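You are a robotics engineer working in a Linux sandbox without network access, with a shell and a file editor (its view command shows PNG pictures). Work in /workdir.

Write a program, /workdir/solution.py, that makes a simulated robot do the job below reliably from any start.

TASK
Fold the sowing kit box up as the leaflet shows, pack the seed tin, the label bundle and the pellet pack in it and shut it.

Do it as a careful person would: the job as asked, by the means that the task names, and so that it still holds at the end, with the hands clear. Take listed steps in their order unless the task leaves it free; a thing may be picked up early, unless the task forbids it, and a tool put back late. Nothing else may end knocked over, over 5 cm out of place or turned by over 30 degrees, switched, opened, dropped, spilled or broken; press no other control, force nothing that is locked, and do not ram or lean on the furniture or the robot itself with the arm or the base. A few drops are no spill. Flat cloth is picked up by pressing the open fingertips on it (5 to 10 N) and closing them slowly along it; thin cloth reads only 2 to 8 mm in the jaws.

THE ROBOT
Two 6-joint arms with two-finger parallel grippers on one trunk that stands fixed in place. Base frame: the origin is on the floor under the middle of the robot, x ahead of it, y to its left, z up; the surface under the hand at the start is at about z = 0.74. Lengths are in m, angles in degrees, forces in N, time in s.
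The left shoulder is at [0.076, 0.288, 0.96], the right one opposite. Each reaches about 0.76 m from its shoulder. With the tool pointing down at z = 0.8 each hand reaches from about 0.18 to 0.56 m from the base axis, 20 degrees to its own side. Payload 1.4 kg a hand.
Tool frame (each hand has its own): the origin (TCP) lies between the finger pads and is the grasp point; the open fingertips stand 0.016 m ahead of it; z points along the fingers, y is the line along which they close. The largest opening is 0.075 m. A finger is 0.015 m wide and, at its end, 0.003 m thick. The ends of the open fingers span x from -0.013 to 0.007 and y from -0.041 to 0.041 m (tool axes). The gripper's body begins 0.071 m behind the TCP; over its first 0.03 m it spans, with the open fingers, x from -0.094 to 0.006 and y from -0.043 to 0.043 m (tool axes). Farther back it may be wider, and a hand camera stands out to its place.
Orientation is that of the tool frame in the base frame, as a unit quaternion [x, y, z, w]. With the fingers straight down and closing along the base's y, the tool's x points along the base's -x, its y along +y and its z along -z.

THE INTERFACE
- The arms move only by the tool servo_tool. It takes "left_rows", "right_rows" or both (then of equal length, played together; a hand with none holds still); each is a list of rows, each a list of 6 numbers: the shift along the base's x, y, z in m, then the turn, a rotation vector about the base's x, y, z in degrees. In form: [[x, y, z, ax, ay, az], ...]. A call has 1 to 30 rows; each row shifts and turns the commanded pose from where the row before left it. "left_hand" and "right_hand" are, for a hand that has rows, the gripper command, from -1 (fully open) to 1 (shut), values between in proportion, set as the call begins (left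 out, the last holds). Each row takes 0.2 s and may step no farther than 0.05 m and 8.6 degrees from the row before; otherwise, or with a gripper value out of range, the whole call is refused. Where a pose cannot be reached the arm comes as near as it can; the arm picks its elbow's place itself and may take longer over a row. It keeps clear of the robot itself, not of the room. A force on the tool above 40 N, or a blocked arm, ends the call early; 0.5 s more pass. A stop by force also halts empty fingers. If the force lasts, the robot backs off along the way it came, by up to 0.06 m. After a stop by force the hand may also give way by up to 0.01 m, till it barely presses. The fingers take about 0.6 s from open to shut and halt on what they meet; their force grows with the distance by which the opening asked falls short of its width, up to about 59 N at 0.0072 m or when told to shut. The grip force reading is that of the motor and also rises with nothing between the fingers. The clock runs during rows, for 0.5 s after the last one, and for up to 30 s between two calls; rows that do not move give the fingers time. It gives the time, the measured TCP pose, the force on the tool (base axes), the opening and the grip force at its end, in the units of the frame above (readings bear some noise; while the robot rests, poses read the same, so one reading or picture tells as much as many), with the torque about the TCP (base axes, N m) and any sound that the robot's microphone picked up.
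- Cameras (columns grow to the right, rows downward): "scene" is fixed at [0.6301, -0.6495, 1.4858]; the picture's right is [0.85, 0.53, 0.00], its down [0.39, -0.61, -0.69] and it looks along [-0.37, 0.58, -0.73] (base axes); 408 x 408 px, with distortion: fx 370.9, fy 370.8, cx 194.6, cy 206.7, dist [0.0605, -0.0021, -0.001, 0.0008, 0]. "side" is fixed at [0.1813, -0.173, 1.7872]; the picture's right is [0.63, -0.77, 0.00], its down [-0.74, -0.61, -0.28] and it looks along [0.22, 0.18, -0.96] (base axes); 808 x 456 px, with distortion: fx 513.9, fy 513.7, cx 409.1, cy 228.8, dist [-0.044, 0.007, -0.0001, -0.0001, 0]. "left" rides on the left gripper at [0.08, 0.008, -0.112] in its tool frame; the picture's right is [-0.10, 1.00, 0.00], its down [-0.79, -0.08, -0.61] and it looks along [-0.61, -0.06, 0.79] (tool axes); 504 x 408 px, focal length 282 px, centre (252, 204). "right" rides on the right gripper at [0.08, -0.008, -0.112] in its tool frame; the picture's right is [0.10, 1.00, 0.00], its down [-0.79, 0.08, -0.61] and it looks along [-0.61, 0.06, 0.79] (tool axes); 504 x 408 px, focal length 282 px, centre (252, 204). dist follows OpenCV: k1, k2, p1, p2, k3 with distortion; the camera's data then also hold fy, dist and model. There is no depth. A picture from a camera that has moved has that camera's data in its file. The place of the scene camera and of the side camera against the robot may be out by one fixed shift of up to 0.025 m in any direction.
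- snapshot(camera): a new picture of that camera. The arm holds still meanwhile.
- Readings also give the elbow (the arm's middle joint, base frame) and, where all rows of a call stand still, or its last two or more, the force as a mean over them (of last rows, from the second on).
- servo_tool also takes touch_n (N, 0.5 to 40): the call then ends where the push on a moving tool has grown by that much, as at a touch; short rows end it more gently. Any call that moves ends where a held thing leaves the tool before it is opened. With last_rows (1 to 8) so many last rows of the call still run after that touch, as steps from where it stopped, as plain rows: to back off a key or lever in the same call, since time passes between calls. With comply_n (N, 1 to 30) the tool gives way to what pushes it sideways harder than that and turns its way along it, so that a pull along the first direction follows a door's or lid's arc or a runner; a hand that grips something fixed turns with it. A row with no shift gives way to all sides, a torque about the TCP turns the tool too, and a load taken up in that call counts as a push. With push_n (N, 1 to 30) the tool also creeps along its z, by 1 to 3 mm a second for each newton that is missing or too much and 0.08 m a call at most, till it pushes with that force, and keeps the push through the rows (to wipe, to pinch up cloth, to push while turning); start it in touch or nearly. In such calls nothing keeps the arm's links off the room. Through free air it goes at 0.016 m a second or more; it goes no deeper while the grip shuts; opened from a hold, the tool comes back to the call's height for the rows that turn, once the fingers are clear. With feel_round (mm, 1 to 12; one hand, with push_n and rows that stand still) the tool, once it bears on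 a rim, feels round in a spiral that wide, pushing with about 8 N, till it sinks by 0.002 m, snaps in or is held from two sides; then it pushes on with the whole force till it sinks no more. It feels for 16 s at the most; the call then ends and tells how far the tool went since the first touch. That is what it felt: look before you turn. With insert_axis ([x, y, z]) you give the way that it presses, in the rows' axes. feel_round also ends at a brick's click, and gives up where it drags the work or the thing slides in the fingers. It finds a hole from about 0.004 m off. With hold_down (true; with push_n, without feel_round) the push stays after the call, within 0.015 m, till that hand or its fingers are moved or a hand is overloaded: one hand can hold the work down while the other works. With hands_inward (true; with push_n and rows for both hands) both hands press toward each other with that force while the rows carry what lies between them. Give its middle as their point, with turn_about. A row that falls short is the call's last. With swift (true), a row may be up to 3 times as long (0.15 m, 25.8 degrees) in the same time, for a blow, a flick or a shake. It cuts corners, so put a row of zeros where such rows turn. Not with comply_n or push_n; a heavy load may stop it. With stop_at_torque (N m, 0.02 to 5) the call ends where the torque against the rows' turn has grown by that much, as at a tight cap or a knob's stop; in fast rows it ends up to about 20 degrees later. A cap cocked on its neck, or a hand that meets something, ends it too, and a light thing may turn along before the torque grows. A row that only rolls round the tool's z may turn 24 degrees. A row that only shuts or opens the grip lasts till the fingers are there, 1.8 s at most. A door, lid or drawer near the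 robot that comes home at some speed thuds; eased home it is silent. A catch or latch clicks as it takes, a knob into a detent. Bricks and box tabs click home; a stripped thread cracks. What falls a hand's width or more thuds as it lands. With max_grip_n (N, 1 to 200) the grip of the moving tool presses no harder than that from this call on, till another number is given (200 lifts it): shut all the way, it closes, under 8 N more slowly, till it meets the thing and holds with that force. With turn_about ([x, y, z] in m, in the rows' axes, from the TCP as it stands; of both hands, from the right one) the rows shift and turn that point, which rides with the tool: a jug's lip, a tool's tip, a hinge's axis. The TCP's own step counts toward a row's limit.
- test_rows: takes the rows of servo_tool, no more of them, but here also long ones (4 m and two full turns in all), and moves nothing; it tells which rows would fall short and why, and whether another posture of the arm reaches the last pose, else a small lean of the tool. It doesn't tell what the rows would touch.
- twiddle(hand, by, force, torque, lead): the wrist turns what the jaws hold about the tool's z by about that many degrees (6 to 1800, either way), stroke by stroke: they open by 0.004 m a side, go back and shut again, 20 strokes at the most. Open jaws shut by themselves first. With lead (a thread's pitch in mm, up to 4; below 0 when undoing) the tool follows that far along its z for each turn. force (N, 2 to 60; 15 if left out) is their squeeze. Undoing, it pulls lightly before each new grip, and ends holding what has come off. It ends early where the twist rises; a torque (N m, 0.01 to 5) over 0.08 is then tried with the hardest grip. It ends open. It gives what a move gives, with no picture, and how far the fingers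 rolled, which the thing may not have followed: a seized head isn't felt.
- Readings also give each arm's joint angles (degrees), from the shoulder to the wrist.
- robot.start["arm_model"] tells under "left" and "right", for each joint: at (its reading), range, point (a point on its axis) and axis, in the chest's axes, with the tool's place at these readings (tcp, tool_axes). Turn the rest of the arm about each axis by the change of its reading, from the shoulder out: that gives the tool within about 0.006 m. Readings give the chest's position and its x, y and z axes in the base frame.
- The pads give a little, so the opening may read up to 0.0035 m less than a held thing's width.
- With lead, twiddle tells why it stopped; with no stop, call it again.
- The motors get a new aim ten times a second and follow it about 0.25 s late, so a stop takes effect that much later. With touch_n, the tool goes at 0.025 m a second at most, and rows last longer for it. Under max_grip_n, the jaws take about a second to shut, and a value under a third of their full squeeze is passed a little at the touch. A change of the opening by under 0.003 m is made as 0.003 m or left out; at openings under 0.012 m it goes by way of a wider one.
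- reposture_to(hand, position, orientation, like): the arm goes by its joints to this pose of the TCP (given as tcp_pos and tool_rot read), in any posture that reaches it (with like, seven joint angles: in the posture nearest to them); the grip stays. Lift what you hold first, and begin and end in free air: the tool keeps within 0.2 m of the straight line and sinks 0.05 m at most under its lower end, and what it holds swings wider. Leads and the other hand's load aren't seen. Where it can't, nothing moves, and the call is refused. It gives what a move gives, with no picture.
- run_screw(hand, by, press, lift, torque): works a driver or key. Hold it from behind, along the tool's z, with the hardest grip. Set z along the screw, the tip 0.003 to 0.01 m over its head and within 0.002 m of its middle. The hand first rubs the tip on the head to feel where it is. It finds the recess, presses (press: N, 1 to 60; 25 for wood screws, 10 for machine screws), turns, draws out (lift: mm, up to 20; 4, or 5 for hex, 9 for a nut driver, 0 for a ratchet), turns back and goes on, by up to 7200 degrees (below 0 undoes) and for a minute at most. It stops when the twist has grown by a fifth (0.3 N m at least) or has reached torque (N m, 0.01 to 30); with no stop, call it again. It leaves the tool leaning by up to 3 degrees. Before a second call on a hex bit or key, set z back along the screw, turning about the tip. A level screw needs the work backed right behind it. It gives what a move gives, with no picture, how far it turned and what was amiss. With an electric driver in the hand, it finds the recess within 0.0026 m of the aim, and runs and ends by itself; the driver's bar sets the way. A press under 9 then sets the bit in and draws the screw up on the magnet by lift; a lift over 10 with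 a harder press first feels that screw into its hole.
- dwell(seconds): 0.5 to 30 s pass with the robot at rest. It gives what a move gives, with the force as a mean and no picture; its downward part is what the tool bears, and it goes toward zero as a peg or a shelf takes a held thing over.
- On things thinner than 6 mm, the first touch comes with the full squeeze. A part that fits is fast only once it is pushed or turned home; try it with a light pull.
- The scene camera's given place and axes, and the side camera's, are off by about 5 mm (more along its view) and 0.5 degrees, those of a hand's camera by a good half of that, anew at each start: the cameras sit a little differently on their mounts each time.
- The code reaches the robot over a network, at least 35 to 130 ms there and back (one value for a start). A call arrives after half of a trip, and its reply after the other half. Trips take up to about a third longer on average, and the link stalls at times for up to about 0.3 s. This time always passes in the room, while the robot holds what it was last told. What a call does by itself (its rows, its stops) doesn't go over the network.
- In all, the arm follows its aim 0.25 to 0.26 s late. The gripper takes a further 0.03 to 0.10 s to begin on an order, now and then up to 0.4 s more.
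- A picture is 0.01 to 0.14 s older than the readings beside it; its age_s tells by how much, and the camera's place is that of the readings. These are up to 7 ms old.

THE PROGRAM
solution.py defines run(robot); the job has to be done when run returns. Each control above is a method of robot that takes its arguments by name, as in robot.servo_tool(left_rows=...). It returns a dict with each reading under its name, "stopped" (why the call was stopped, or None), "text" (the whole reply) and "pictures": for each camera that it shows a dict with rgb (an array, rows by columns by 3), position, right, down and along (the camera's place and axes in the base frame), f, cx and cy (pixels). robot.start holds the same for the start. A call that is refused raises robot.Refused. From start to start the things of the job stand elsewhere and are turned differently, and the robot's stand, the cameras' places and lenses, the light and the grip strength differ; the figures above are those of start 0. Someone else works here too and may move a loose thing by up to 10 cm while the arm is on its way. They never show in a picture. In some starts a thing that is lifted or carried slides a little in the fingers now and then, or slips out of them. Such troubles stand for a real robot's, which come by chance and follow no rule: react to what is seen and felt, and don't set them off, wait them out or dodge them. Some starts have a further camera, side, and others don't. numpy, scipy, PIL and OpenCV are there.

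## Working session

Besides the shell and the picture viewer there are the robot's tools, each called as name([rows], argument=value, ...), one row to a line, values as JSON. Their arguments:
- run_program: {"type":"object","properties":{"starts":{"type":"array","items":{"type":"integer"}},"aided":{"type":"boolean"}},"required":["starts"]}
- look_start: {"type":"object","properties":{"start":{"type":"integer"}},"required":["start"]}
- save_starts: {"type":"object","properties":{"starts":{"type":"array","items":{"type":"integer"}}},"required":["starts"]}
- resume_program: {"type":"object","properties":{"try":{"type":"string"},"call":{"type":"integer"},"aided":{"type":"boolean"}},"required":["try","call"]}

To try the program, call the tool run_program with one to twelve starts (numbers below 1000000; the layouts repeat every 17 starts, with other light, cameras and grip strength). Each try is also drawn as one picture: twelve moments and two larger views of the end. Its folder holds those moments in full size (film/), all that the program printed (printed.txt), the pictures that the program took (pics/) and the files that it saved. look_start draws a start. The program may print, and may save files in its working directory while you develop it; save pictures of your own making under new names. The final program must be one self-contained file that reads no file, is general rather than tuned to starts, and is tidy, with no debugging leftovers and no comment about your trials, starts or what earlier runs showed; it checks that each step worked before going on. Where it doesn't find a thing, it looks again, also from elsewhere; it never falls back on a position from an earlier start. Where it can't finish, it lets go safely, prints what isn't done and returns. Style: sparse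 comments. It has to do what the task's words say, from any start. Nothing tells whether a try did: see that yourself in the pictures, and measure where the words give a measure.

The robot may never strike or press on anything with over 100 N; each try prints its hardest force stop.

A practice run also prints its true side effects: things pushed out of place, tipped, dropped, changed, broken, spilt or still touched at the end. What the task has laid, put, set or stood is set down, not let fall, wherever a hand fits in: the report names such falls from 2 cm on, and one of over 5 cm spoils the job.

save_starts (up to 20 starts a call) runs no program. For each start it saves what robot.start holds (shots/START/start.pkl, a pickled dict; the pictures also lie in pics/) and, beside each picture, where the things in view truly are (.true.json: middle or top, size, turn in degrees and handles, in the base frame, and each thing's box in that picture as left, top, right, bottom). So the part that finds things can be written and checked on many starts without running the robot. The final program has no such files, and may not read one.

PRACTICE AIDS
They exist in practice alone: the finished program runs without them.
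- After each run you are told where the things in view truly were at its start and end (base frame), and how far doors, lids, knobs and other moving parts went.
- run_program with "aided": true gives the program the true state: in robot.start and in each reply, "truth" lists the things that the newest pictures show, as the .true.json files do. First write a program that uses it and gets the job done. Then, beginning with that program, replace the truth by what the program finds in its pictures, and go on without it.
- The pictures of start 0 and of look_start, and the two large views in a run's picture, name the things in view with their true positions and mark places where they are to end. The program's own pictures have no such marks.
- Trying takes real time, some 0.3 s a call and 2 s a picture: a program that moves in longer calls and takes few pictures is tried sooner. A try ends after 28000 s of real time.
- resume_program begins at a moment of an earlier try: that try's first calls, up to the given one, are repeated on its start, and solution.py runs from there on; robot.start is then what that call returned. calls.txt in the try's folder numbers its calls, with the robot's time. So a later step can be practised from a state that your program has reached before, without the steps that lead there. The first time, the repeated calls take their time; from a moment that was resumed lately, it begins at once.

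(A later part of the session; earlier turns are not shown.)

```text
truly, parts that move: sowing kit box left side turns from 90 (shut) to 0 (open) degrees: 0 at the start, 0 to 161.9 on the way, 91.6 at the end; sowing kit box left front ear turns from 90 (shut) to 0 (open) degrees: -0 at the start, -76 to 156.2 on the way, 89.6 at the end; sowing kit box left back ear turns from 90 (shut) to 0 (open) degrees: 0 at the start, -76.5 to 172 on the way, 100.2 at the end; sowing kit box front wall turns from 90 (shut) to 0 (open) degrees: -0 at the start, -2.2 to 90.8 on the way, 89.5 at the end; sowing kit box wall top turns from 90 (shut) to 0 (open) degrees: -0 at the start, -0.6 to 97.4 on the way, 79.2 at the end; sowing kit box back wall turns from 90 (shut) to 0 (open) degrees: -0 at the start, -1.1 to 90.9 on the way, 89.9 at the end; sowing kit box inner wall turns from 90 (shut) to 0 (open) degrees: 0 at the start, 0 to 112 on the way, 99.8 at the end; sowing kit box left lid wing turns from 90 (shut) to 0 (open) degrees: 0 at the start, 0 to 172 on the way, 101.2 at the end

start 83: the program ran to its end; ended at 1512 s after 864 calls; force stops 0; side effects: none; picture: runs/090_start83/film.png
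truly, at the start (base frame, m): sowing kit box middle [0.383, 0.103, 0.741], turned -13.0 degrees; seed tin middle [0.293, -0.179, 0.75], turned -11.0 degrees; sowing kit box inside top [0.383, 0.105, 0.743], turned -13.0 degrees; label bundle middle [0.535, -0.165, 0.749], turned -136.0 degrees; pellet pack middle [0.424, -0.254, 0.75], turned 29.0 degrees; sowing kit box left side middle [0.28, 0.128, 0.741], turned to -0.0 degrees (shut 90.0, open 0.0); sowing kit box left front ear middle [0.256, 0.028, 0.741], turned to -0.0 degrees (shut 90.0, open 0.0); sowing kit box front wall middle [0.359, 0.005, 0.741], turned to -0.0 degrees (shut 90.0, open 0.0); sowing kit box wall top middle [0.353, -0.022, 0.741], turned to -0.0 degrees (shut 90.0, open 0.0); sowing kit box inner wall middle [0.347, -0.048, 0.741], turned to 0.0 degrees (shut 90.0, open 0.0); sowing kit box left back ear middle [0.303, 0.225, 0.741], turned to 0.0 degrees (shut 90.0, open 0.0); sowing kit box back wall middle [0.406, 0.201, 0.741], turned to -0.0 degrees (shut 90.0, open 0.0); sowing kit box right side middle [0.485, 0.079, 0.741], turned to -0.0 degrees (shut 90.0, open 0.0); sowing kit box right front ear middle [0.462, -0.021, 0.741], turned to -0.0 degrees (shut 90.0, open 0.0); sowing kit box right back ear middle [0.508, 0.176, 0.741], turned to 0.0 degrees (shut 90.0, open 0.0); sowing kit box left lid wing middle [0.336, 0.319, 0.741], turned to 0.0 degrees (shut 90.0, open 0.0)
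truly, at the end (base frame, m): sowing kit box middle [0.383, -0.049, 0.741], turned -2.0 degrees; seed tin middle [0.345, -0.063, 0.753], turned -2.0 degrees; sowing kit box inside top [0.383, -0.048, 0.743], turned -2.0 degrees; label bundle middle [0.376, -0.016, 0.752], turned 178.0 degrees; pellet pack middle [0.404, -0.074, 0.753], turned 88.0 degrees; sowing kit box wall top middle [0.38, -0.123, 0.79], turned to 80.3 degrees (shut 90.0, open 0.0); sowing kit box front wall middle [0.38, -0.126, 0.766], turned to 89.5 degrees (shut 90.0, open 0.0); sowing kit box inner wall middle [0.38, -0.119, 0.767], turned to 98.8 degrees (shut 90.0, open 0.0); sowing kit box left front ear middle [0.328, -0.121, 0.765], turned to 89.6 degrees (shut 90.0, open 0.0); sowing kit box right front ear middle [0.431, -0.125, 0.765], turned to 89.6 degrees (shut 90.0, open 0.0); sowing kit box lid middle [0.383, -0.042, 0.787], turned to 94.3 degrees (shut 90.0, open 0.0); sowing kit box left side middle [0.302, -0.046, 0.766], turned to 91.5 degrees (shut 90.0, open 0.0); sowing kit box left lid wing middle [0.31, -0.042, 0.769], turned to 103.1 degrees (shut 90.0, open 0.0); sowing kit box right side middle [0.463, -0.052, 0.766], turned to 91.5 degrees (shut 90.0, open 0.0); leaflet middle [0.675, 0.167, 0.873], turned -99.0 degrees; sowing kit box back wall middle [0.385, 0.028, 0.766], turned to 87.6 degrees (shut 90.0, open 0.0)
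truly, parts that move: sowing kit box left side turns from 90 (shut) to 0 (open) degrees: -0 at the start, -0 to 162.5 on the way, 91.5 at the end; sowing kit box left front ear turns from 90 (shut) to 0 (open) degrees: -0 at the start, -78.2 to 158.2 on the way, 89.6 at the end; sowing kit box front wall turns from 90 (shut) to 0 (open) degrees: -0 at the start, -9.3 to 90.6 on the way, 89.5 at the end; sowing kit box wall top turns from 90 (shut) to 0 (open) degrees: -0 at the start, -0.8 to 97.4 on the way, 80.3 at the end; sowing kit box inner wall turns from 90 (shut) to 0 (open) degrees: 0 at the start, 0 to 109.4 on the way, 98.8 at the end; sowing kit box left back ear turns from 90 (shut) to 0 (open) degrees: 0 at the start, -78.6 to 160.4 on the way, 91.4 at the end; sowing kit box back wall turns from 90 (shut) to 0 (open) degrees: -0 at the start, -1.2 to 90.8 on the way, 87.6 at the end; sowing kit box right side turns from 90 (shut) to 0 (open) degrees: -0 at the start, -0 to 162 on the way, 91.5 at the end
```

```bash
cd /workdir && ls && wc -l src/*.py && cat runs/090_start77/printed.txt && cat runs/090_start72/printed.txt
```

```text
__pycache__
dev
mk
o
oe
of
pics
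rl
runs
seg
shots
solution.py
src
ss
start0
sx
tr.py
   180 src/a_kin.py
   195 src/b_box.py
   138 src/c_arms.py
   446 src/d_eyes.py
   137 src/e_job.py
   429 src/f_two.py
   235 src/g_lid.py
   212 src/h_items.py
    99 src/i_look.py
   162 src/j_main.py
  2233 total
Not done: could not lift the left side (every try failed), nor what follows it.
Not done: could not push the right side upright (every try failed), nor what follows it.
```

View /workdir/runs/090_start77/film.png

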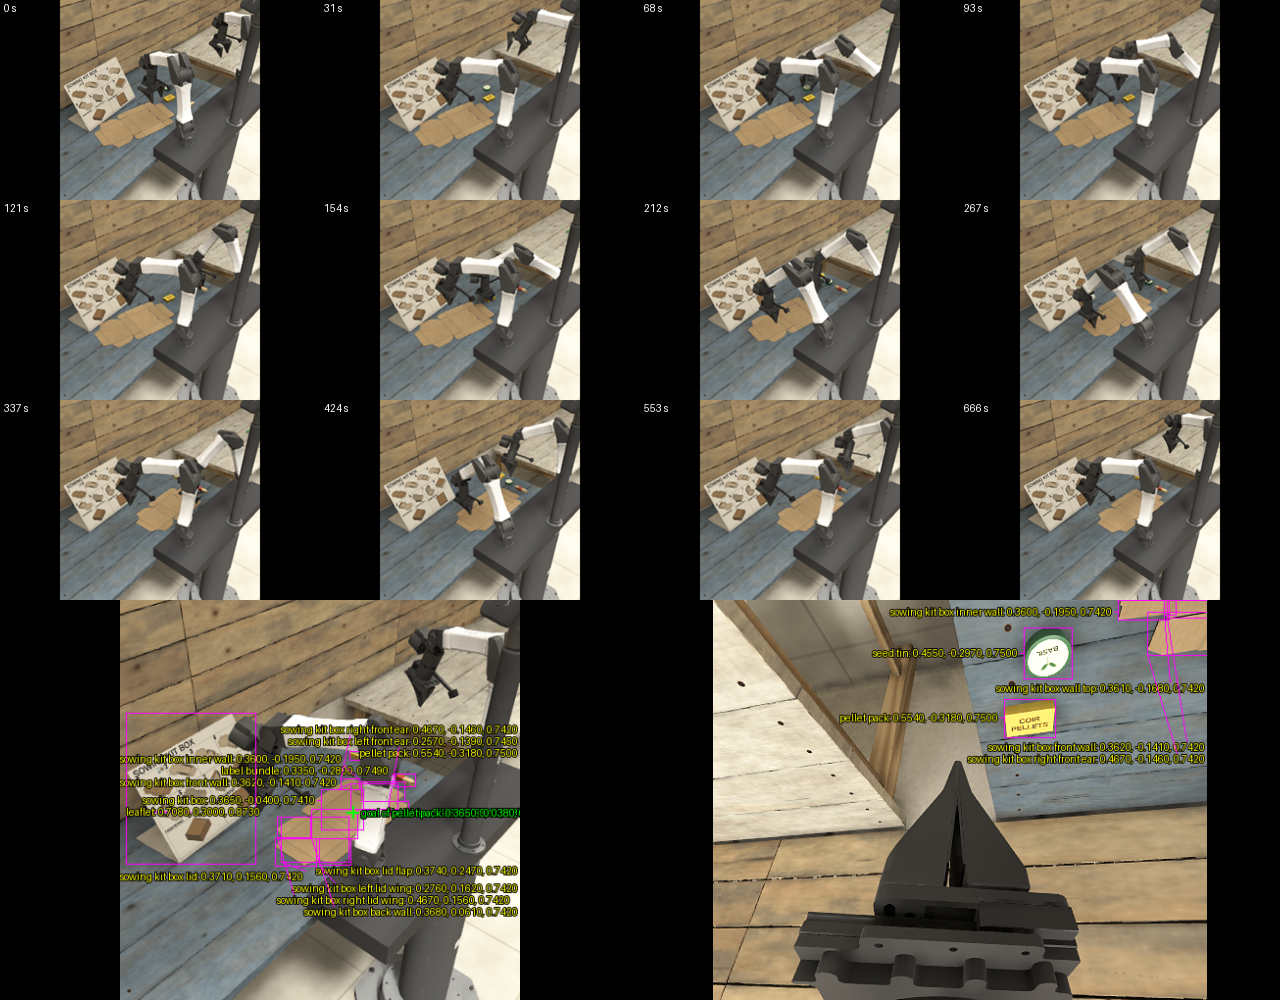

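```bash
cd /workdir && cat src/f_two.py
```

```text
    def stances(self, hand, spots, states, press):
        """Ways to press on the card with shut fingers, the best first: quality, joints, footing, place, axes and corner."""
        places = self.box.world(vec(*[(*spot, CARD)[:3] for spot in spots]))
        q, margin = ik(hand, places[:, None] - apply(UPRIGHT, LOWEST), UPRIGHT)
        spot, i = np.nonzero((margin > 7) & (self.on_table(places) > 0.015)[:, None])
        q = q[spot, i]
        room = np.minimum(np.minimum(margin[spot, i] - 4, 20), self.rooms(hand, q, 0, raised(states)))
        quality = room - 0.3 * spot - 8 * (1 + UPRIGHT[i, 2, 2]) - np.maximum(press - most_press(hand, q, LOWEST[i]), 0)
        best = np.argsort(np.where(room > 3, -quality, np.inf))[:min((room > 3).sum(), 300)]
        return quality[best], q[best], vec(*[footing(s[:2]) for s in spots])[spot[best]], places[spot[best]], UPRIGHT[i[best]], LOWEST[i[best]]

    def pair(self, works, spots, states, press, push, what):
        """The best way for one hand to work while the other holds against its push.
        Works are (room, cost, hand, joints, aimed joints, width, result)."""
        best, result, holds = -np.inf, None, {}
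        works = [(room, cost + self.whim(), *rest) for room, cost, *rest in works]
        for room, cost, hand, q, aims, width, value in sorted(works, key=lambda w: w[1] - worth(w[0]))[:120]:
            other = OTHER[hand]
            if worth(room) - cost <= best:
                break
            if other not in holds:
                quality, joints, levers, *stance = self.stances(other, spots, states, press)
                aimed = pressing(other, *stance, press, -0.65 * push * (1, 1, 0))
                holds[other] = np.minimum(quality, joint_room(aimed) + 4), arm_spheres(other, joints, 0), arm_spheres(other, aimed, 0), levers, stance
            quality, spheres, aimed, levers, (places, R, corners) = holds[other]
            middle = fk(hand, q)[0].mean(0)
            twist = np.abs(np.cross(middle - places, push)[:, 2]) * 0.085 / levers
            crossed = np.maximum(SIDE[hand] * (places[:, 1] - middle[1]) + 0.04, 0)
            merit = 0.4 * quality - 240 * np.maximum(twist - 0.25, 0) ** 2 - 100 * crossed - 8 - cost
            k = np.flatnonzero(worth(room) + merit > best)
            if len(k):
                way = np.vstack([q, *[moved(hand, q[n], 0.06 * EZ) for n in (0, len(q) // 2)]])
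                gap = np.minimum(sphere_gap(arm_spheres(hand, way, width), spheres[k]).min(0) - 0.012,
                                 sphere_gap(arm_spheres(hand, aims, width), aimed[k]).min(0) + 0.002)
                total = worth(np.minimum(500 * gap, room)) + merit[k]
                if total.max() > best:
                    best, i = total.max(), k[np.argmax(total)]
                    result = value, (other, places[i], R[i], corners[i], press)
        if result is None:
            raise OutOfReach(f'no way to reach {what} with both hands')
        return result

    def hold(self, hand, place, R, point, press):
        arms = self.arms
        self.travel(hand, solve(hand, place + 0.07 * EZ, R, point), 0)
        lead = arms.settle(hand, place + 0.008 * EZ, R, point, 0.003)
        arms.move(hand, solve(hand, place + lead, R, point, -3 * EZ), step=0.004)
        place = np.r_[arms.point(hand, point)[:2], place[2]]
        arms.move(hand, pressing(hand, place, R, point, press), step=0.012)
        self.holder = hand, place, R, point, press
        self.held_at = arms.point(hand, point)

    def let_go(self):
        if not self.holder:
            return
        hand, place, R, point, _ = self.holder
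        self.holder = None
        place = np.r_[self.arms.point(hand, point)[:2], place[2]]
        self.arms.move(hand, [solve(hand, place + h * EZ, R, point) for h in (0, 0.02, 0.07)], step=0.02)

    def slid(self):
        hand, _, _, point, _ = self.holder
        return (self.arms.point(hand, point) - self.held_at) * (1, 1, 0)

    def bear(self, hand, path, push, width=None, share=0.65, **options):
        """Moves the working hand while the holding one takes up its push."""
        other, place, R, corner, press = self.holder
        paths = {hand: path, other: [pressing(other, place, R, corner, press, -share * push * (1, 1, 0))]}
        self.arms.run(paths, None if width is None else {hand: width}, **{'step': 0.012, **options})

    def follow(self, hand, places, R, point, forces, widths=None, limit=14, stride=0.008, free=None, **options):
        """Leads a point of the tool along places on the box, a stride ahead of where it has got to.
        Along the free directions it keeps up the force and lets the card decide the place."""
        arms = self.arms
        way = np.r_[0, np.cumsum(np.linalg.norm(np.diff(places, axis=0), axis=1))]
        lead, felt, goal, stuck, off = np.zeros(6), forces[0], 0, 0, np.zeros(3)
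        for _ in range(int(2 * way[-1] / stride) + 6):
            aim = solve(hand, places[goal] + off + self.slid(), R[goal], point[goal], forces[goal]) + lead
            self.bear(hand, [aim], felt, None if widths is None else widths[goal], **options)
            here, felt = arms.point(hand, point[goal]) - self.slid(), arms.force(hand, point[goal])
            at = np.argmin(np.linalg.norm(places - here, axis=1))
            say('      err', goal, at, fmt((places[goal] - here) @ self.box.axes * 1e3, 0), 'slid', fmt(self.slid() @ self.box.axes * 1e3, 0), 'ff', fmt(forces[goal] @ self.box.axes), 'felt', fmt(felt @ self.box.axes))
            stuck += np.linalg.norm(felt) > limit or -felt[2] > most_press(hand, arms.joints(hand), point[goal]) - 1
            if way[at] > way[-1] - 0.0015 or stuck > 1:
                break
            if not stuck:
                if free is not None:
                    off = free[at] * np.clip(free[at] @ (here - places[at]), -0.008, 0.008)
                lead += 0.75 * (solve(hand, places[goal] + off + self.slid(), R[goal], point[goal]) - arms.joints(hand))
                goal = min(np.searchsorted(way, way[at] + stride), len(way) - 1)
        return at

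    def touching(self, box, name, spot, R, shape):
        """Where the tool must be to touch the outer face of a panel with its nose over a spot; and the point that touches."""
        outline, (axes, t) = PANELS[name][3], box.frames()[name]
        local = axes.T @ R
        p = np.r_[spot, 0] - local @ shape[0]
        points = p[:, None] + shape @ np.swapaxes(local, 1, 2)
        over = ((points[..., :2] > outline.min(0) - 0.007) & (points[..., :2] < outline.max(0) + 0.007)).all(-1)
        depth = np.where(over, points[..., 2], -1)
        p[:, 2] -= depth.max(1)
        weight = np.exp((depth - depth.max(1, keepdims=True)) / 0.0005)
        return p @ axes.T + t, (weight @ shape) / weight.sum(1, keepdims=True)

    def pushing(self, box, creases, place):
        """The force at a place that holds these creases as the box has them."""
        levers = [np.cross(axis, place - point) for point, axis in map(box.hinge, creases)]
        moments = [self.box.spring(n, box.angles[n]) for n in creases]
        return np.linalg.lstsq(np.r_[levers, 0.006 * np.eye(3)], np.r_[moments, 0, 0, 0], rcond=None)[0]

    def take_hold(self, stance):
        self.park(OTHER[stance[0]])
        self.hold(*stance)

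    def push(self, name, states, spot, spots, press=20, limit=14, tilts=(0, 15, 30, 42), seconds=0):
        """Pushes a panel through these states with shut fingers."""
        box, arms = self.box, self.arms
        angles = vec(*[s.angles[name] for s in states])
        way = box.hinge(name)[1][2]
        turns = (0, 0.45, 0.8) if abs(way) > 0.5 else (0,)
        azimuth, tilt, spin, turn = grid(range(0, 360, 45), tilts, range(0, 360, 30), turns)
        shape, works = finger_points(0), []
        for hand in HANDS:
            keep = np.arange(len(spin))
            score = np.full(len(spin), 20.0)
            cost = 0.08 * tilt
            joints = np.zeros((len(spin), 6, 6))
            for k, n in enumerate(np.linspace(0, len(states) - 1, 6).round().astype(int)):
                R = leaning(azimuth[keep], tilt[keep], spin[keep] + way * turn[keep] * angles[n])
                p, point = self.touching(states[n], name, spot, R, shape)
                joints[keep, k], margin = ik(hand, p, R)
                ok = margin > 4
                keep, margin, point = keep[ok], margin[ok], point[ok]
                room = self.rooms(hand, joints[keep, k], 0, states[n].slabs([name]), tip=-1)
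                score[keep] = np.minimum(score[keep], np.minimum(margin, room))
                stand_off = apply(R[ok], point - NOSE) @ states[n].frames()[name][0][:, 2]
                cost[keep] += (140 if k < 4 else 50) * np.maximum(stand_off - 0.008, 0)
                keep = keep[score[keep] > 2]
            works += [(score[i], cost[i], hand, joints[i], joints[i], 0, (hand, i)) for i in keep]
        middle = states[len(states) // 2]
        place = middle.frames()[name][0] @ np.r_[spot, 0] + middle.frames()[name][1]
        (hand, i), stance = self.pair(works, spots, states[::len(states) // 4], press, self.pushing(middle, [name], place), 'the ' + name)
        say(name, hand, azimuth[i], tilt[i], spin[i], turn[i], 'hold', stance[0], fmt(box.local(stance[1]) * 1e3), fmt(-stance[2][:, 2], 2))
        R = leaning(azimuth[i], tilt[i], spin[i] + way * turn[i] * angles)
        p, point = map(np.concatenate, zip(*[self.touching(s, name, spot, r[None], shape) for s, r in zip(states, R)]))
        places = p + apply(R, point)
        say('   contact', fmt(np.linalg.norm(point - NOSE, axis=1)[::6] * 1e3, 0), fmt([1e3 * (r @ (c - NOSE)) @ s.frames()[name][0][:, 2] for r, c, s in zip(R, point, states)][::6], 0))
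        forces = [0.8 * self.pushing(s, [name], c) for s, c in zip(states, places)]
        self.take_hold(stance)
        start = places[0] - 0.016 * states[0].frames()[name][0][:, 2]
        self.travel(hand, solve(hand, start + 0.05 * EZ, R[0], point[0]), 0)
        arms.move(hand, solve(hand, start, R[0], point[0]), step=0.015)
        self.follow(hand, places, R, point, forces, limit=limit)
        if seconds:
            arms.call('dwell', seconds=seconds)
        back = np.flatnonzero(angles > rest_after(angles[-1]) - 35)[::-4]
        path = [solve(hand, places[k], R[k], point[k]) for k in back]
        last = back[-1]
        away = places[last] - 0.008 * states[last].frames()[name][0][:, 2]
        arms.move(hand, path + [solve(hand, away + h * EZ, R[last], point[last]) for h in (0, 0.05)], step=0.02)

    def fold_ear(self, name, bend, spots, seconds=0):
        box = self.box
        side, crease, out, _ = PANELS[name]
        spot = vec(np.sign(crease[0]) * 0.099, crease[1] + 0.044 * out[1])
        states = [box.bent({name: a, side: np.interp(a, (0, 40, 150), (box.angles[side], min(box.angles[side], 81), min(box.angles[side], 81) - 4))}) for a in np.linspace(box.angles[name], bend, 49)]
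        self.push(name, states, spot, spots, seconds=seconds)
        self.box = box.bent({name: rest_after(bend)})

    def right_side(self, name, spots):
        """Pushes a side in till its ears stand on the base."""
        box = self.box
        states = [box.bent({name: a}) for a in np.linspace(min(box.angles[name], 85), 107, 13)]
        self.push(name, states, vec(np.sign(PANELS[name][1][0]) * 0.118, 0), spots, 14, 8, (0, 15, 30))
        self.righted.add(name)
        self.box = box.bent({name: 90})

    def astride_works(self, out, states, places, rolls, points, widths, forces, skip, cost=0.0):
        """The ways to lead a finger along places with the jaws across a crease."""
        works = []
        for hand, flip, lean in itertools.product(HANDS, (1, -1), range(-40, 41, 10)):
            R, point = self.astride_tool(out, rolls, points, flip, lean)
            q, margin = ik(hand, places - apply(R, point), R)
            if margin.min() > 3:
                aims = solve(hand, places, R, point, forces)
                room = min(self.rooms(hand, a, w, s.slabs(skip)) for a, w, s in zip(q, widths, states))
                room = min(room, margin.min(), joint_room(aims).min() + 4, 500 * trunk_gap(arm_spheres(hand, aims, WIDE)).min() + 4, 20)
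                works.append((room, 0.15 * abs(lean) + cost, hand, q, aims, np.mean(widths), (hand, flip, lean)))
        return works

    def astride_tool(self, out, rolls, points, flip, lean):
        corner = low_corner(self.box.axes @ astride(out, 0, lean, flip))
        return self.box.axes @ astride(out, rolls, lean, flip), points * (1, flip, 1) + corner * EX

    def edge_path(self, name, states, spot, rolls, widths, bites):
        """How the outer finger carries a flap by its edge through these states, its tip so far below that edge."""
        out, frames = PANELS[name][2], [s.frames()[name] for s in states]
        edge = edge_of(name) + spot * np.cross(out, EZ)
        edges, radial = vec(*[t + R @ edge for R, t in frames]), vec(*[R @ out for R, _ in frames])
        slope = wrap(np.degrees(np.arctan2(radial[:, 2], radial @ self.box.axes @ out)) - 90) + 90
        floor = TABLE + np.where(self.on_table(edges) < -0.01, -0.007, 0.004)
        bites = np.minimum(bites, np.where(slope < 90, (edges[:, 2] - floor) / cosd(rolls), 1))
        down = np.where((slope > 90 + rolls)[:, None], radial, rot(self.box.hinge(name)[1], rolls) @ EZ)
        return edges - bites[:, None] * down, np.c_[0 * widths, widths / 2, 0 * widths + TIP], edges, radial

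    def wall_path(self, name, angles, spot, last_roll):
        states = [self.box.bent({name: a}) for a in angles]
        rolls, widths = np.interp(angles, (3, 17, 50, 130), (-16, -10, -10, last_roll)), np.interp(angles, (3, 17, 45, 90), (0.06, 0.05, 0.05, 0.02))
        places, points, edges, radial = self.edge_path(name, states, spot, rolls, widths, np.interp(angles, (80, 130), (0.015, 0.008)))
        forces = vec(*[0.8 * self.pushing(s, [name], p) for s, p in zip(states, edges)])
        return (states, places, rolls, points, widths, forces - np.interp(angles, (20, 55), (5, 0))[:, None] * radial), radial

    def fold_over(self, name, bend, spots, holds, seconds=0):
        """Bends a flap whose edge is off the table right over, so that it springs back to upright."""
        arms, out = self.arms, PANELS[name][2]
        works = []
        for spot, last_roll in itertools.product(spots, (-25, -10, 10)):
            path, _ = self.wall_path(name, np.linspace(self.box.angles[name], bend, 7), spot, last_roll)
            found = self.astride_works(out, *path, self.box.flat() + [name], 0.05 * abs(last_roll + 10) + 40 * abs(spot - spots[0]))
            works += [(*w[:6], (*w[6], spot, last_roll)) for w in found]
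        (hand, flip, lean, spot, last_roll), stance = self.pair(works, holds, path[0], 20, path[5][1], 'the ' + name)
        say(name, hand, flip, lean, spot, last_roll, 'hold', stance[0], fmt(self.box.local(stance[1]) * 1e3), fmt(-stance[2][:, 2] @ self.box.axes, 2))
        self.take_hold(stance)
        angles = np.linspace(self.box.angles[name], bend, 61)
        (_, places, rolls, points, widths, forces), radial = self.wall_path(name, angles, spot, last_roll)
        R, point = self.astride_tool(out, rolls, points, flip, lean)
        self.come_to(hand, places[0] + 0.01 * self.box.axes @ out, R[0], point[0], widths[0])
        at = self.follow(hand, places, R, point, forces, widths, limit=27, free=radial * np.interp(angles, (35, 60), (1, 0))[:, None])
        if seconds:
            arms.call('dwell', seconds=seconds)
        back = np.flatnonzero((angles > min(rest_after(angles[at]) - 15, angles[at] - 8)) & (angles <= angles[at]))[::-4]
        self.leave(hand, places[back], R[back], point[back], 0.04)
        self.box = self.box.bent({name: max(rest_after(angles[at]), self.box.angles[name])})

    def come_to(self, hand, place, R, point, width):
        self.travel(hand, solve(hand, place + self.slid() + 0.06 * EZ, R, point), width)
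        self.arms.settle(hand, place + self.slid(), R, point, 0.003)

    def leave(self, hand, places, R, point, width=None):
        path = [solve(hand, p + self.slid(), r, c) for p, r, c in zip(places, R, point)]
        self.bear(hand, path + [solve(hand, places[-1] + self.slid() + 0.055 * EZ, R[-1], point[-1])], np.zeros(3), width, step=0.02)

    def front(self, wall, over):
        top = np.interp(over, (0, 55, 120, 180), (0, 10, 68, 85))
        return self.box.but(front_wall=wall, wall_top=top, inner_wall=over - top)

    def raise_front(self, holds):
        angles = self.box.angles
        first, begun = angles['front wall'], angles['wall top'] + angles['inner wall']
        wall = np.linspace(first, 92, 61)
        states = [self.front(a, np.interp(a, (first, first + 12, 92), (begun, max(begun, 42), max(begun, 58)))) for a in wall]
        rolls, widths = 0 * wall - 25, 0 * wall + 0.04
        places, points, edges, _ = self.edge_path('inner wall', states, 0, rolls, widths, np.interp(wall, (40, 70), (0.026, 0.018)))
        forces = vec(*[0.8 * self.pushing(s, FRONT, p) for s, p in zip(states, edges)])
        path = [a[::10] for a in (states, places, rolls, points, widths, forces)]
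        (hand, flip, lean), stance = self.pair(self.astride_works(-EY, *path, FRONT), holds, path[0], 14, forces[30], 'the front wall')
        say('front', hand, flip, lean, 'hold', stance[0], fmt(self.box.local(stance[1]) * 1e3), fmt(-stance[2][:, 2] @ self.box.axes, 2))
        self.take_hold(stance)
        R, point = self.astride_tool(-EY, rolls, points, flip, lean)
        self.come_to(hand, places[0] - 0.012 * self.box.axes[:, 1], R[0], point[0], 0.04)
        at = self.follow(hand, places, R, point, forces, widths, limit=9, stride=0.012)
        back = np.arange(at, min(at - 1, 14), -4)
        self.leave(hand, places[back], R[back], point[back])
        self.box, self.righted = self.front(rest_after(wall[at]), 25), set()

    def roll_path(self):
        """The inner fingertip bears on the inner wall while the outer finger comes to back the front wall.
        A wall that is curled already is first pushed upright by the outer finger."""
        angles, axes = self.box.angles, self.box.axes
        first, begun = angles['front wall'], angles['wall top'] + angles['inner wall']
        curled = begun > 75
        bent = min(begun, 125) if curled else max(begun + 22, 50)
        over = np.r_[np.interp(range(30), (18, 29), (min(begun, bent), bent)), np.linspace(bent, 150, 32)[1:]]
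        wall = np.interp(over, (55, 85, 125, 145), (91, 85, 85, 89))
        wall[:30] = np.linspace(first, wall[29], 30)
        rolls = np.interp(over, (100, 150), (-25, 0))
        states = [self.front(a, b) for a, b in zip(wall, over)]
        places = self.on_panel(states, 'inner wall', np.interp(over, (50, 150), (-0.15, -0.17)))
        jaws = axes @ astride(-EY, rolls, 0, 1)
        outside = np.stack([self.on_panel(states, 'front wall', 0 * wall + y) for y in np.linspace(-0.08, -0.1255, 24)], 1)
        spans = (outside - places[:, None]) @ jaws
        widths = np.where(spans[..., 2] < 0.003, spans[..., 1], 0).max(1)
        inward = np.interp(range(61), (0, 22, 31, 45, 60), (0.5, 5 if curled else 1.8, 5, 3.5, 2.5))
        press = np.interp(over - over[0], (0, 25, 50), (0, 4, 7.5)) * np.interp(over, (90, 150), (1, 0.55))
        forces = np.c_[0 * over, inward, -press] @ axes.T
        if curled:
            tips = self.on_panel(states, 'front wall', 0 * wall - 0.115)
            share = np.interp(range(61), (29, 40), (1, 0))
            places += share[:, None] * (tips - WIDE * jaws[..., 1] - places)
            widths += share * (WIDE - widths)
        else:
            widths = np.maximum(widths, np.interp(over, (90, 135), (0.056, 0.03), right=0))
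        points = np.c_[0 * widths, -widths / 2 - np.interp(over, (60, 120), (0.003, 0)), 0 * widths + TIP]
        return (states, places, rolls, points, widths, forces), over

    def roll_front(self, holds):
        """Rolls the wall over the ears, squeezes it shut and rocks it, lightly held, till its tabs drop into their slots."""
        arms, box = self.arms, self.box
        whole, over = self.roll_path()
        _, places, rolls, points, widths, forces = whole
        rocked = self.front(90, 180), box.world(vec(0, -0.078, 0.022)), 20, TIP * EZ, 0.02, -6 * EZ
        path = [np.array([*a[::10], last]) for a, last in zip(whole, rocked)]
        works = [(w[0], 4 * w[1], *w[2:]) for w in self.astride_works(-EY, *path, FRONT + ['left front ear', 'right front ear', 'base'])]
        (hand, flip, lean), stance = self.pair(works, holds, path[0], 14, path[5][3], 'the front wall')
        say('roll', hand, flip, lean, 'hold', stance[0], fmt(self.box.local(stance[1]) * 1e3), fmt(-stance[2][:, 2] @ self.box.axes, 2))
        self.take_hold(stance)
        self.righted = set()
        R, point = self.astride_tool(-EY, rolls, points, flip, lean)
        self.come_to(hand, places[0] - 0.027 * box.axes[:, 1] + 0.004 * EZ, R[0], point[0], widths[0])
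        at = self.follow(hand, places, R, point, forces, widths, limit=18, max_grip_n=22)
        if over[at] < 108:
            back = np.arange(at, -1, -5)
            self.leave(hand, places[back], R[back], point[back], WIDE)
            return
        place = box.world(vec(0, -0.0732, np.clip(arms.point(hand, NOSE)[2] - TABLE, 0.017, 0.022))) + self.slid()
        self.bear(hand, [solve(hand, place, R[-1], NOSE, -2 * EZ)] * 5, np.zeros(3), 0, max_grip_n=50)
        squeezed = arms.jaws(hand, 0, 50)
        say('  squeezed', round(squeezed * 1e3, 1))
        if 0.004 < squeezed < 0.025:
            self.rock(hand)
        place, axes = arms.point(hand, NOSE), arms.pose(hand)[1]
        arms.move(hand, [solve(hand, place, axes, NOSE)] * 3, 0.06, max_grip_n=200)
        arms.move(hand, solve(hand, place + 0.07 * EZ, rot(box.hinge('front wall')[1], -10) @ R[-1], NOSE), step=0.015)
        self.box = box.bent(ROLLED)

    def rock(self, hand):
        """Leans the jaws inward with the rolled wall in them, which draws its inner half down."""
        arms, axis, pivot = self.arms, self.box.hinge('front wall')[1], NOSE - 0.017 * EZ
        place, R = arms.point(hand, pivot), arms.pose(hand)[1]
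        arms.jaws(hand, 0, 32)
        for roll in (5, 10, 15, 20, 24, 28):
            self.bear(hand, [solve(hand, place, rot(axis, roll) @ R, pivot, -min(roll / 1.5, 8) * EZ)] * 2, np.zeros(3))
            if arms.clicks > 1:
                break
        arms.move(hand, solve(hand, place, rot(axis, roll) @ R, pivot, -2 * EZ))
        arms.move(hand, arms.aimed(hand), arms.width(hand) + 0.005, max_grip_n=200)

    def seat_front(self):
        """Presses on top of the rolled wall, so that its tabs click home."""
        if self.attempt > 1:
            self.roll_front(INSIDE)
        for x in (0, -0.045, 0.045):
            if self.arms.clicks < 2:
                self.let_go()
                self.press_wall(self.box.world(vec(x, -0.072, 0.052)))

    def press_wall(self, place):
        box, options = self.box, []
        for hand, azimuth, tilt, spin in itertools.product(HANDS, range(0, 360, 45), (0, 10, 20), (90, 270)):
            R = box.axes @ leaning(azimuth, tilt, spin)
            q, margin = ik(hand, place - R @ NOSE, R)
            keywords = dict(width=0, other=arm_spheres(OTHER[hand], PARK[OTHER[hand]], WIDE))
            options.append((0.3 * tilt + max(25 - most_press(hand, q, NOSE), 0), hand, q[None], margin, keywords, (hand, R)))
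        hand, R = self.choose(options, 'the top of the front wall')
        self.take_hold((hand, place, R, NOSE, 6))
        for press in (12, 19, 26):
            self.arms.move(hand, pressing(hand, self.holder[1], R, NOSE, press), step=0.012)

    def overhang(self, name):
        return -self.on_table(self.box.world(edge_of(name)))

    def lift_edge(self, name, spots):
        """One fingertip pins the card at a crease while the other catches the flap's edge and rolls it up."""
        arms, box = self.arms, self.box
        _, crease, out, _ = PANELS[name]
        inset, reach = 0.003, reach_of(name)
        width, span = reach + inset + 0.012, reach * cosd(box.angles[name]) - 0.005
        parked = {h: arm_spheres(OTHER[h], PARK[OTHER[h]], WIDE) for h in HANDS}
        if -0.013 < self.overhang(name) < 0.004:
            raise OutOfReach(f'the {name} ends at the edge of the table')

        def pad(R, flip, opening, share=1.0):
            return vec(low_corner(R), -flip * (opening / 2 + 0.001) * (2 * share - 1), TIP)

        options = []
        for hand, flip, lean, spot, top in itertools.product(HANDS, (1, -1), range(-28, 29, 7), spots, (55, 48, 42)):
            place = box.world(crease + spot * np.cross(out, EZ) - inset * out + CARD / 2 * EZ)
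            R = box.axes @ astride(out, np.linspace(-3, top, 4), lean, flip)
            point = pad(R[0], flip, width)
            q, margin = ik(hand, place - R @ point, R)
            if margin.min() > 2 and self.on_table(place) > 0.016:
                aims = pressing(hand, place, R, point, 20)
                margin = min(margin.min(), joint_room(aims).min() + 3, 500 * trunk_gap(arm_spheres(hand, aims, WIDE)).min())
                weak = max(19 - most_press(hand, q[0], point), 0)
                cost = lean ** 2 / 40 + 30 * abs(spot - spots[0]) + 1.5 * weak + (55 - top) ** 2 / 30 + 4 * self.tries[name, hand, flip]
                keywords = dict(width=width, slabs=box.slabs(box.flat() + [name]), other=parked[hand])
                options.append((cost, hand, q, margin + 7 * (margin > 3), keywords, (hand, flip, lean, top, place)))
        hand, flip, lean, top, place = self.choose(options, 'the ' + name)
        say('lift', name, hand, flip, lean, top, fmt(box.local(place) * 1e3))
        way, axis, level = (name, hand, flip), box.hinge(name)[1], box.axes @ astride(out, -2.8, lean, flip)
        R, grip = rot(axis, self.trim[way]) @ level, (15, 11, 9)[self.tries[way] % 3]
        self.tries[way] += 1

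        def at(place, roll, opening, press, share=1.0):
            axes, point = rot(axis, roll) @ R, pad(R, flip, opening, share)
            return pressing(hand, place + axes @ (point - pad(R, flip, opening)), axes, point, press)

        def anchor():
            return arms.point(hand, pad(R, flip, arms.width(hand)))

        self.park(OTHER[hand])
        self.travel(hand, at(place + 0.06 * EZ, 0, width, 0), width)
        lead = arms.settle(hand, place + 0.008 * EZ, R, pad(R, flip, width))
        arms.move(hand, at(place + lead, 0, width, 2), step=0.004)
        place = np.r_[anchor()[:2], place[2]]
        for _ in range(3):
            arms.move(hand, at(place, 0, width, 19, 0.7), step=0.012)
            askew = rotvec(arms.pose(hand)[1] @ level.T) @ axis - 0.4 - self.trim[way]
            say('  askew', round(askew, 1))
            if abs(askew) < 1.2:
                break
            R = rot(axis, -np.clip(askew, -2.5, 2.5)) @ R
        place = np.r_[anchor()[:2], place[2]] + 0.004 * box.axes @ out
        arms.move(hand, [at(place, 0, span, 19, 0.7)] * 3, span, step=0.003, max_grip_n=26)
        say('  closed', round(arms.width(hand) * 1e3, 1), round(arms.reading[hand + '_grip_force']), 'asked', round(span * 1e3, 1))
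        arms.move(hand, [at(anchor(), 0, span, 19, 0.85)] * 3, 0, max_grip_n=grip)
        held = arms.width(hand)
        say('  shut', round(held * 1e3, 1), round(arms.reading[hand + '_grip_force']), 'askew', round(rotvec(arms.pose(hand)[1] @ level.T) @ axis, 1))
        place, roll = anchor(), (top + 3) * (held > span - 0.005)
        arms.move(hand, [at(place, a, held, 19) for a in np.linspace(0, roll, 14)[1:]])
        say('  rolled', round(arms.width(hand) * 1e3, 1), round(arms.reading[hand + '_grip_force']))
        # A next try leans more on the finger that slipped.
        self.trim[way] += 0.8 if not roll else -0.4 * (arms.width(hand) < held - 0.015)
        arms.move(hand, at(anchor(), roll, held, 5), min(arms.width(hand) + 0.004, WIDE), step=0.012, max_grip_n=200)
        arms.move(hand, [at(anchor(), roll, width, 3)] * 2, width)
        place = anchor() - 0.004 * box.axes @ out
        arms.move(hand, [at(place + h * EZ, roll * share, width, 0) for h, share in ((0.006, 1), (0.012, 0.6), (0.03, 0.2), (0.07, 0))])
        self.box = box.bent({name: 17})
```

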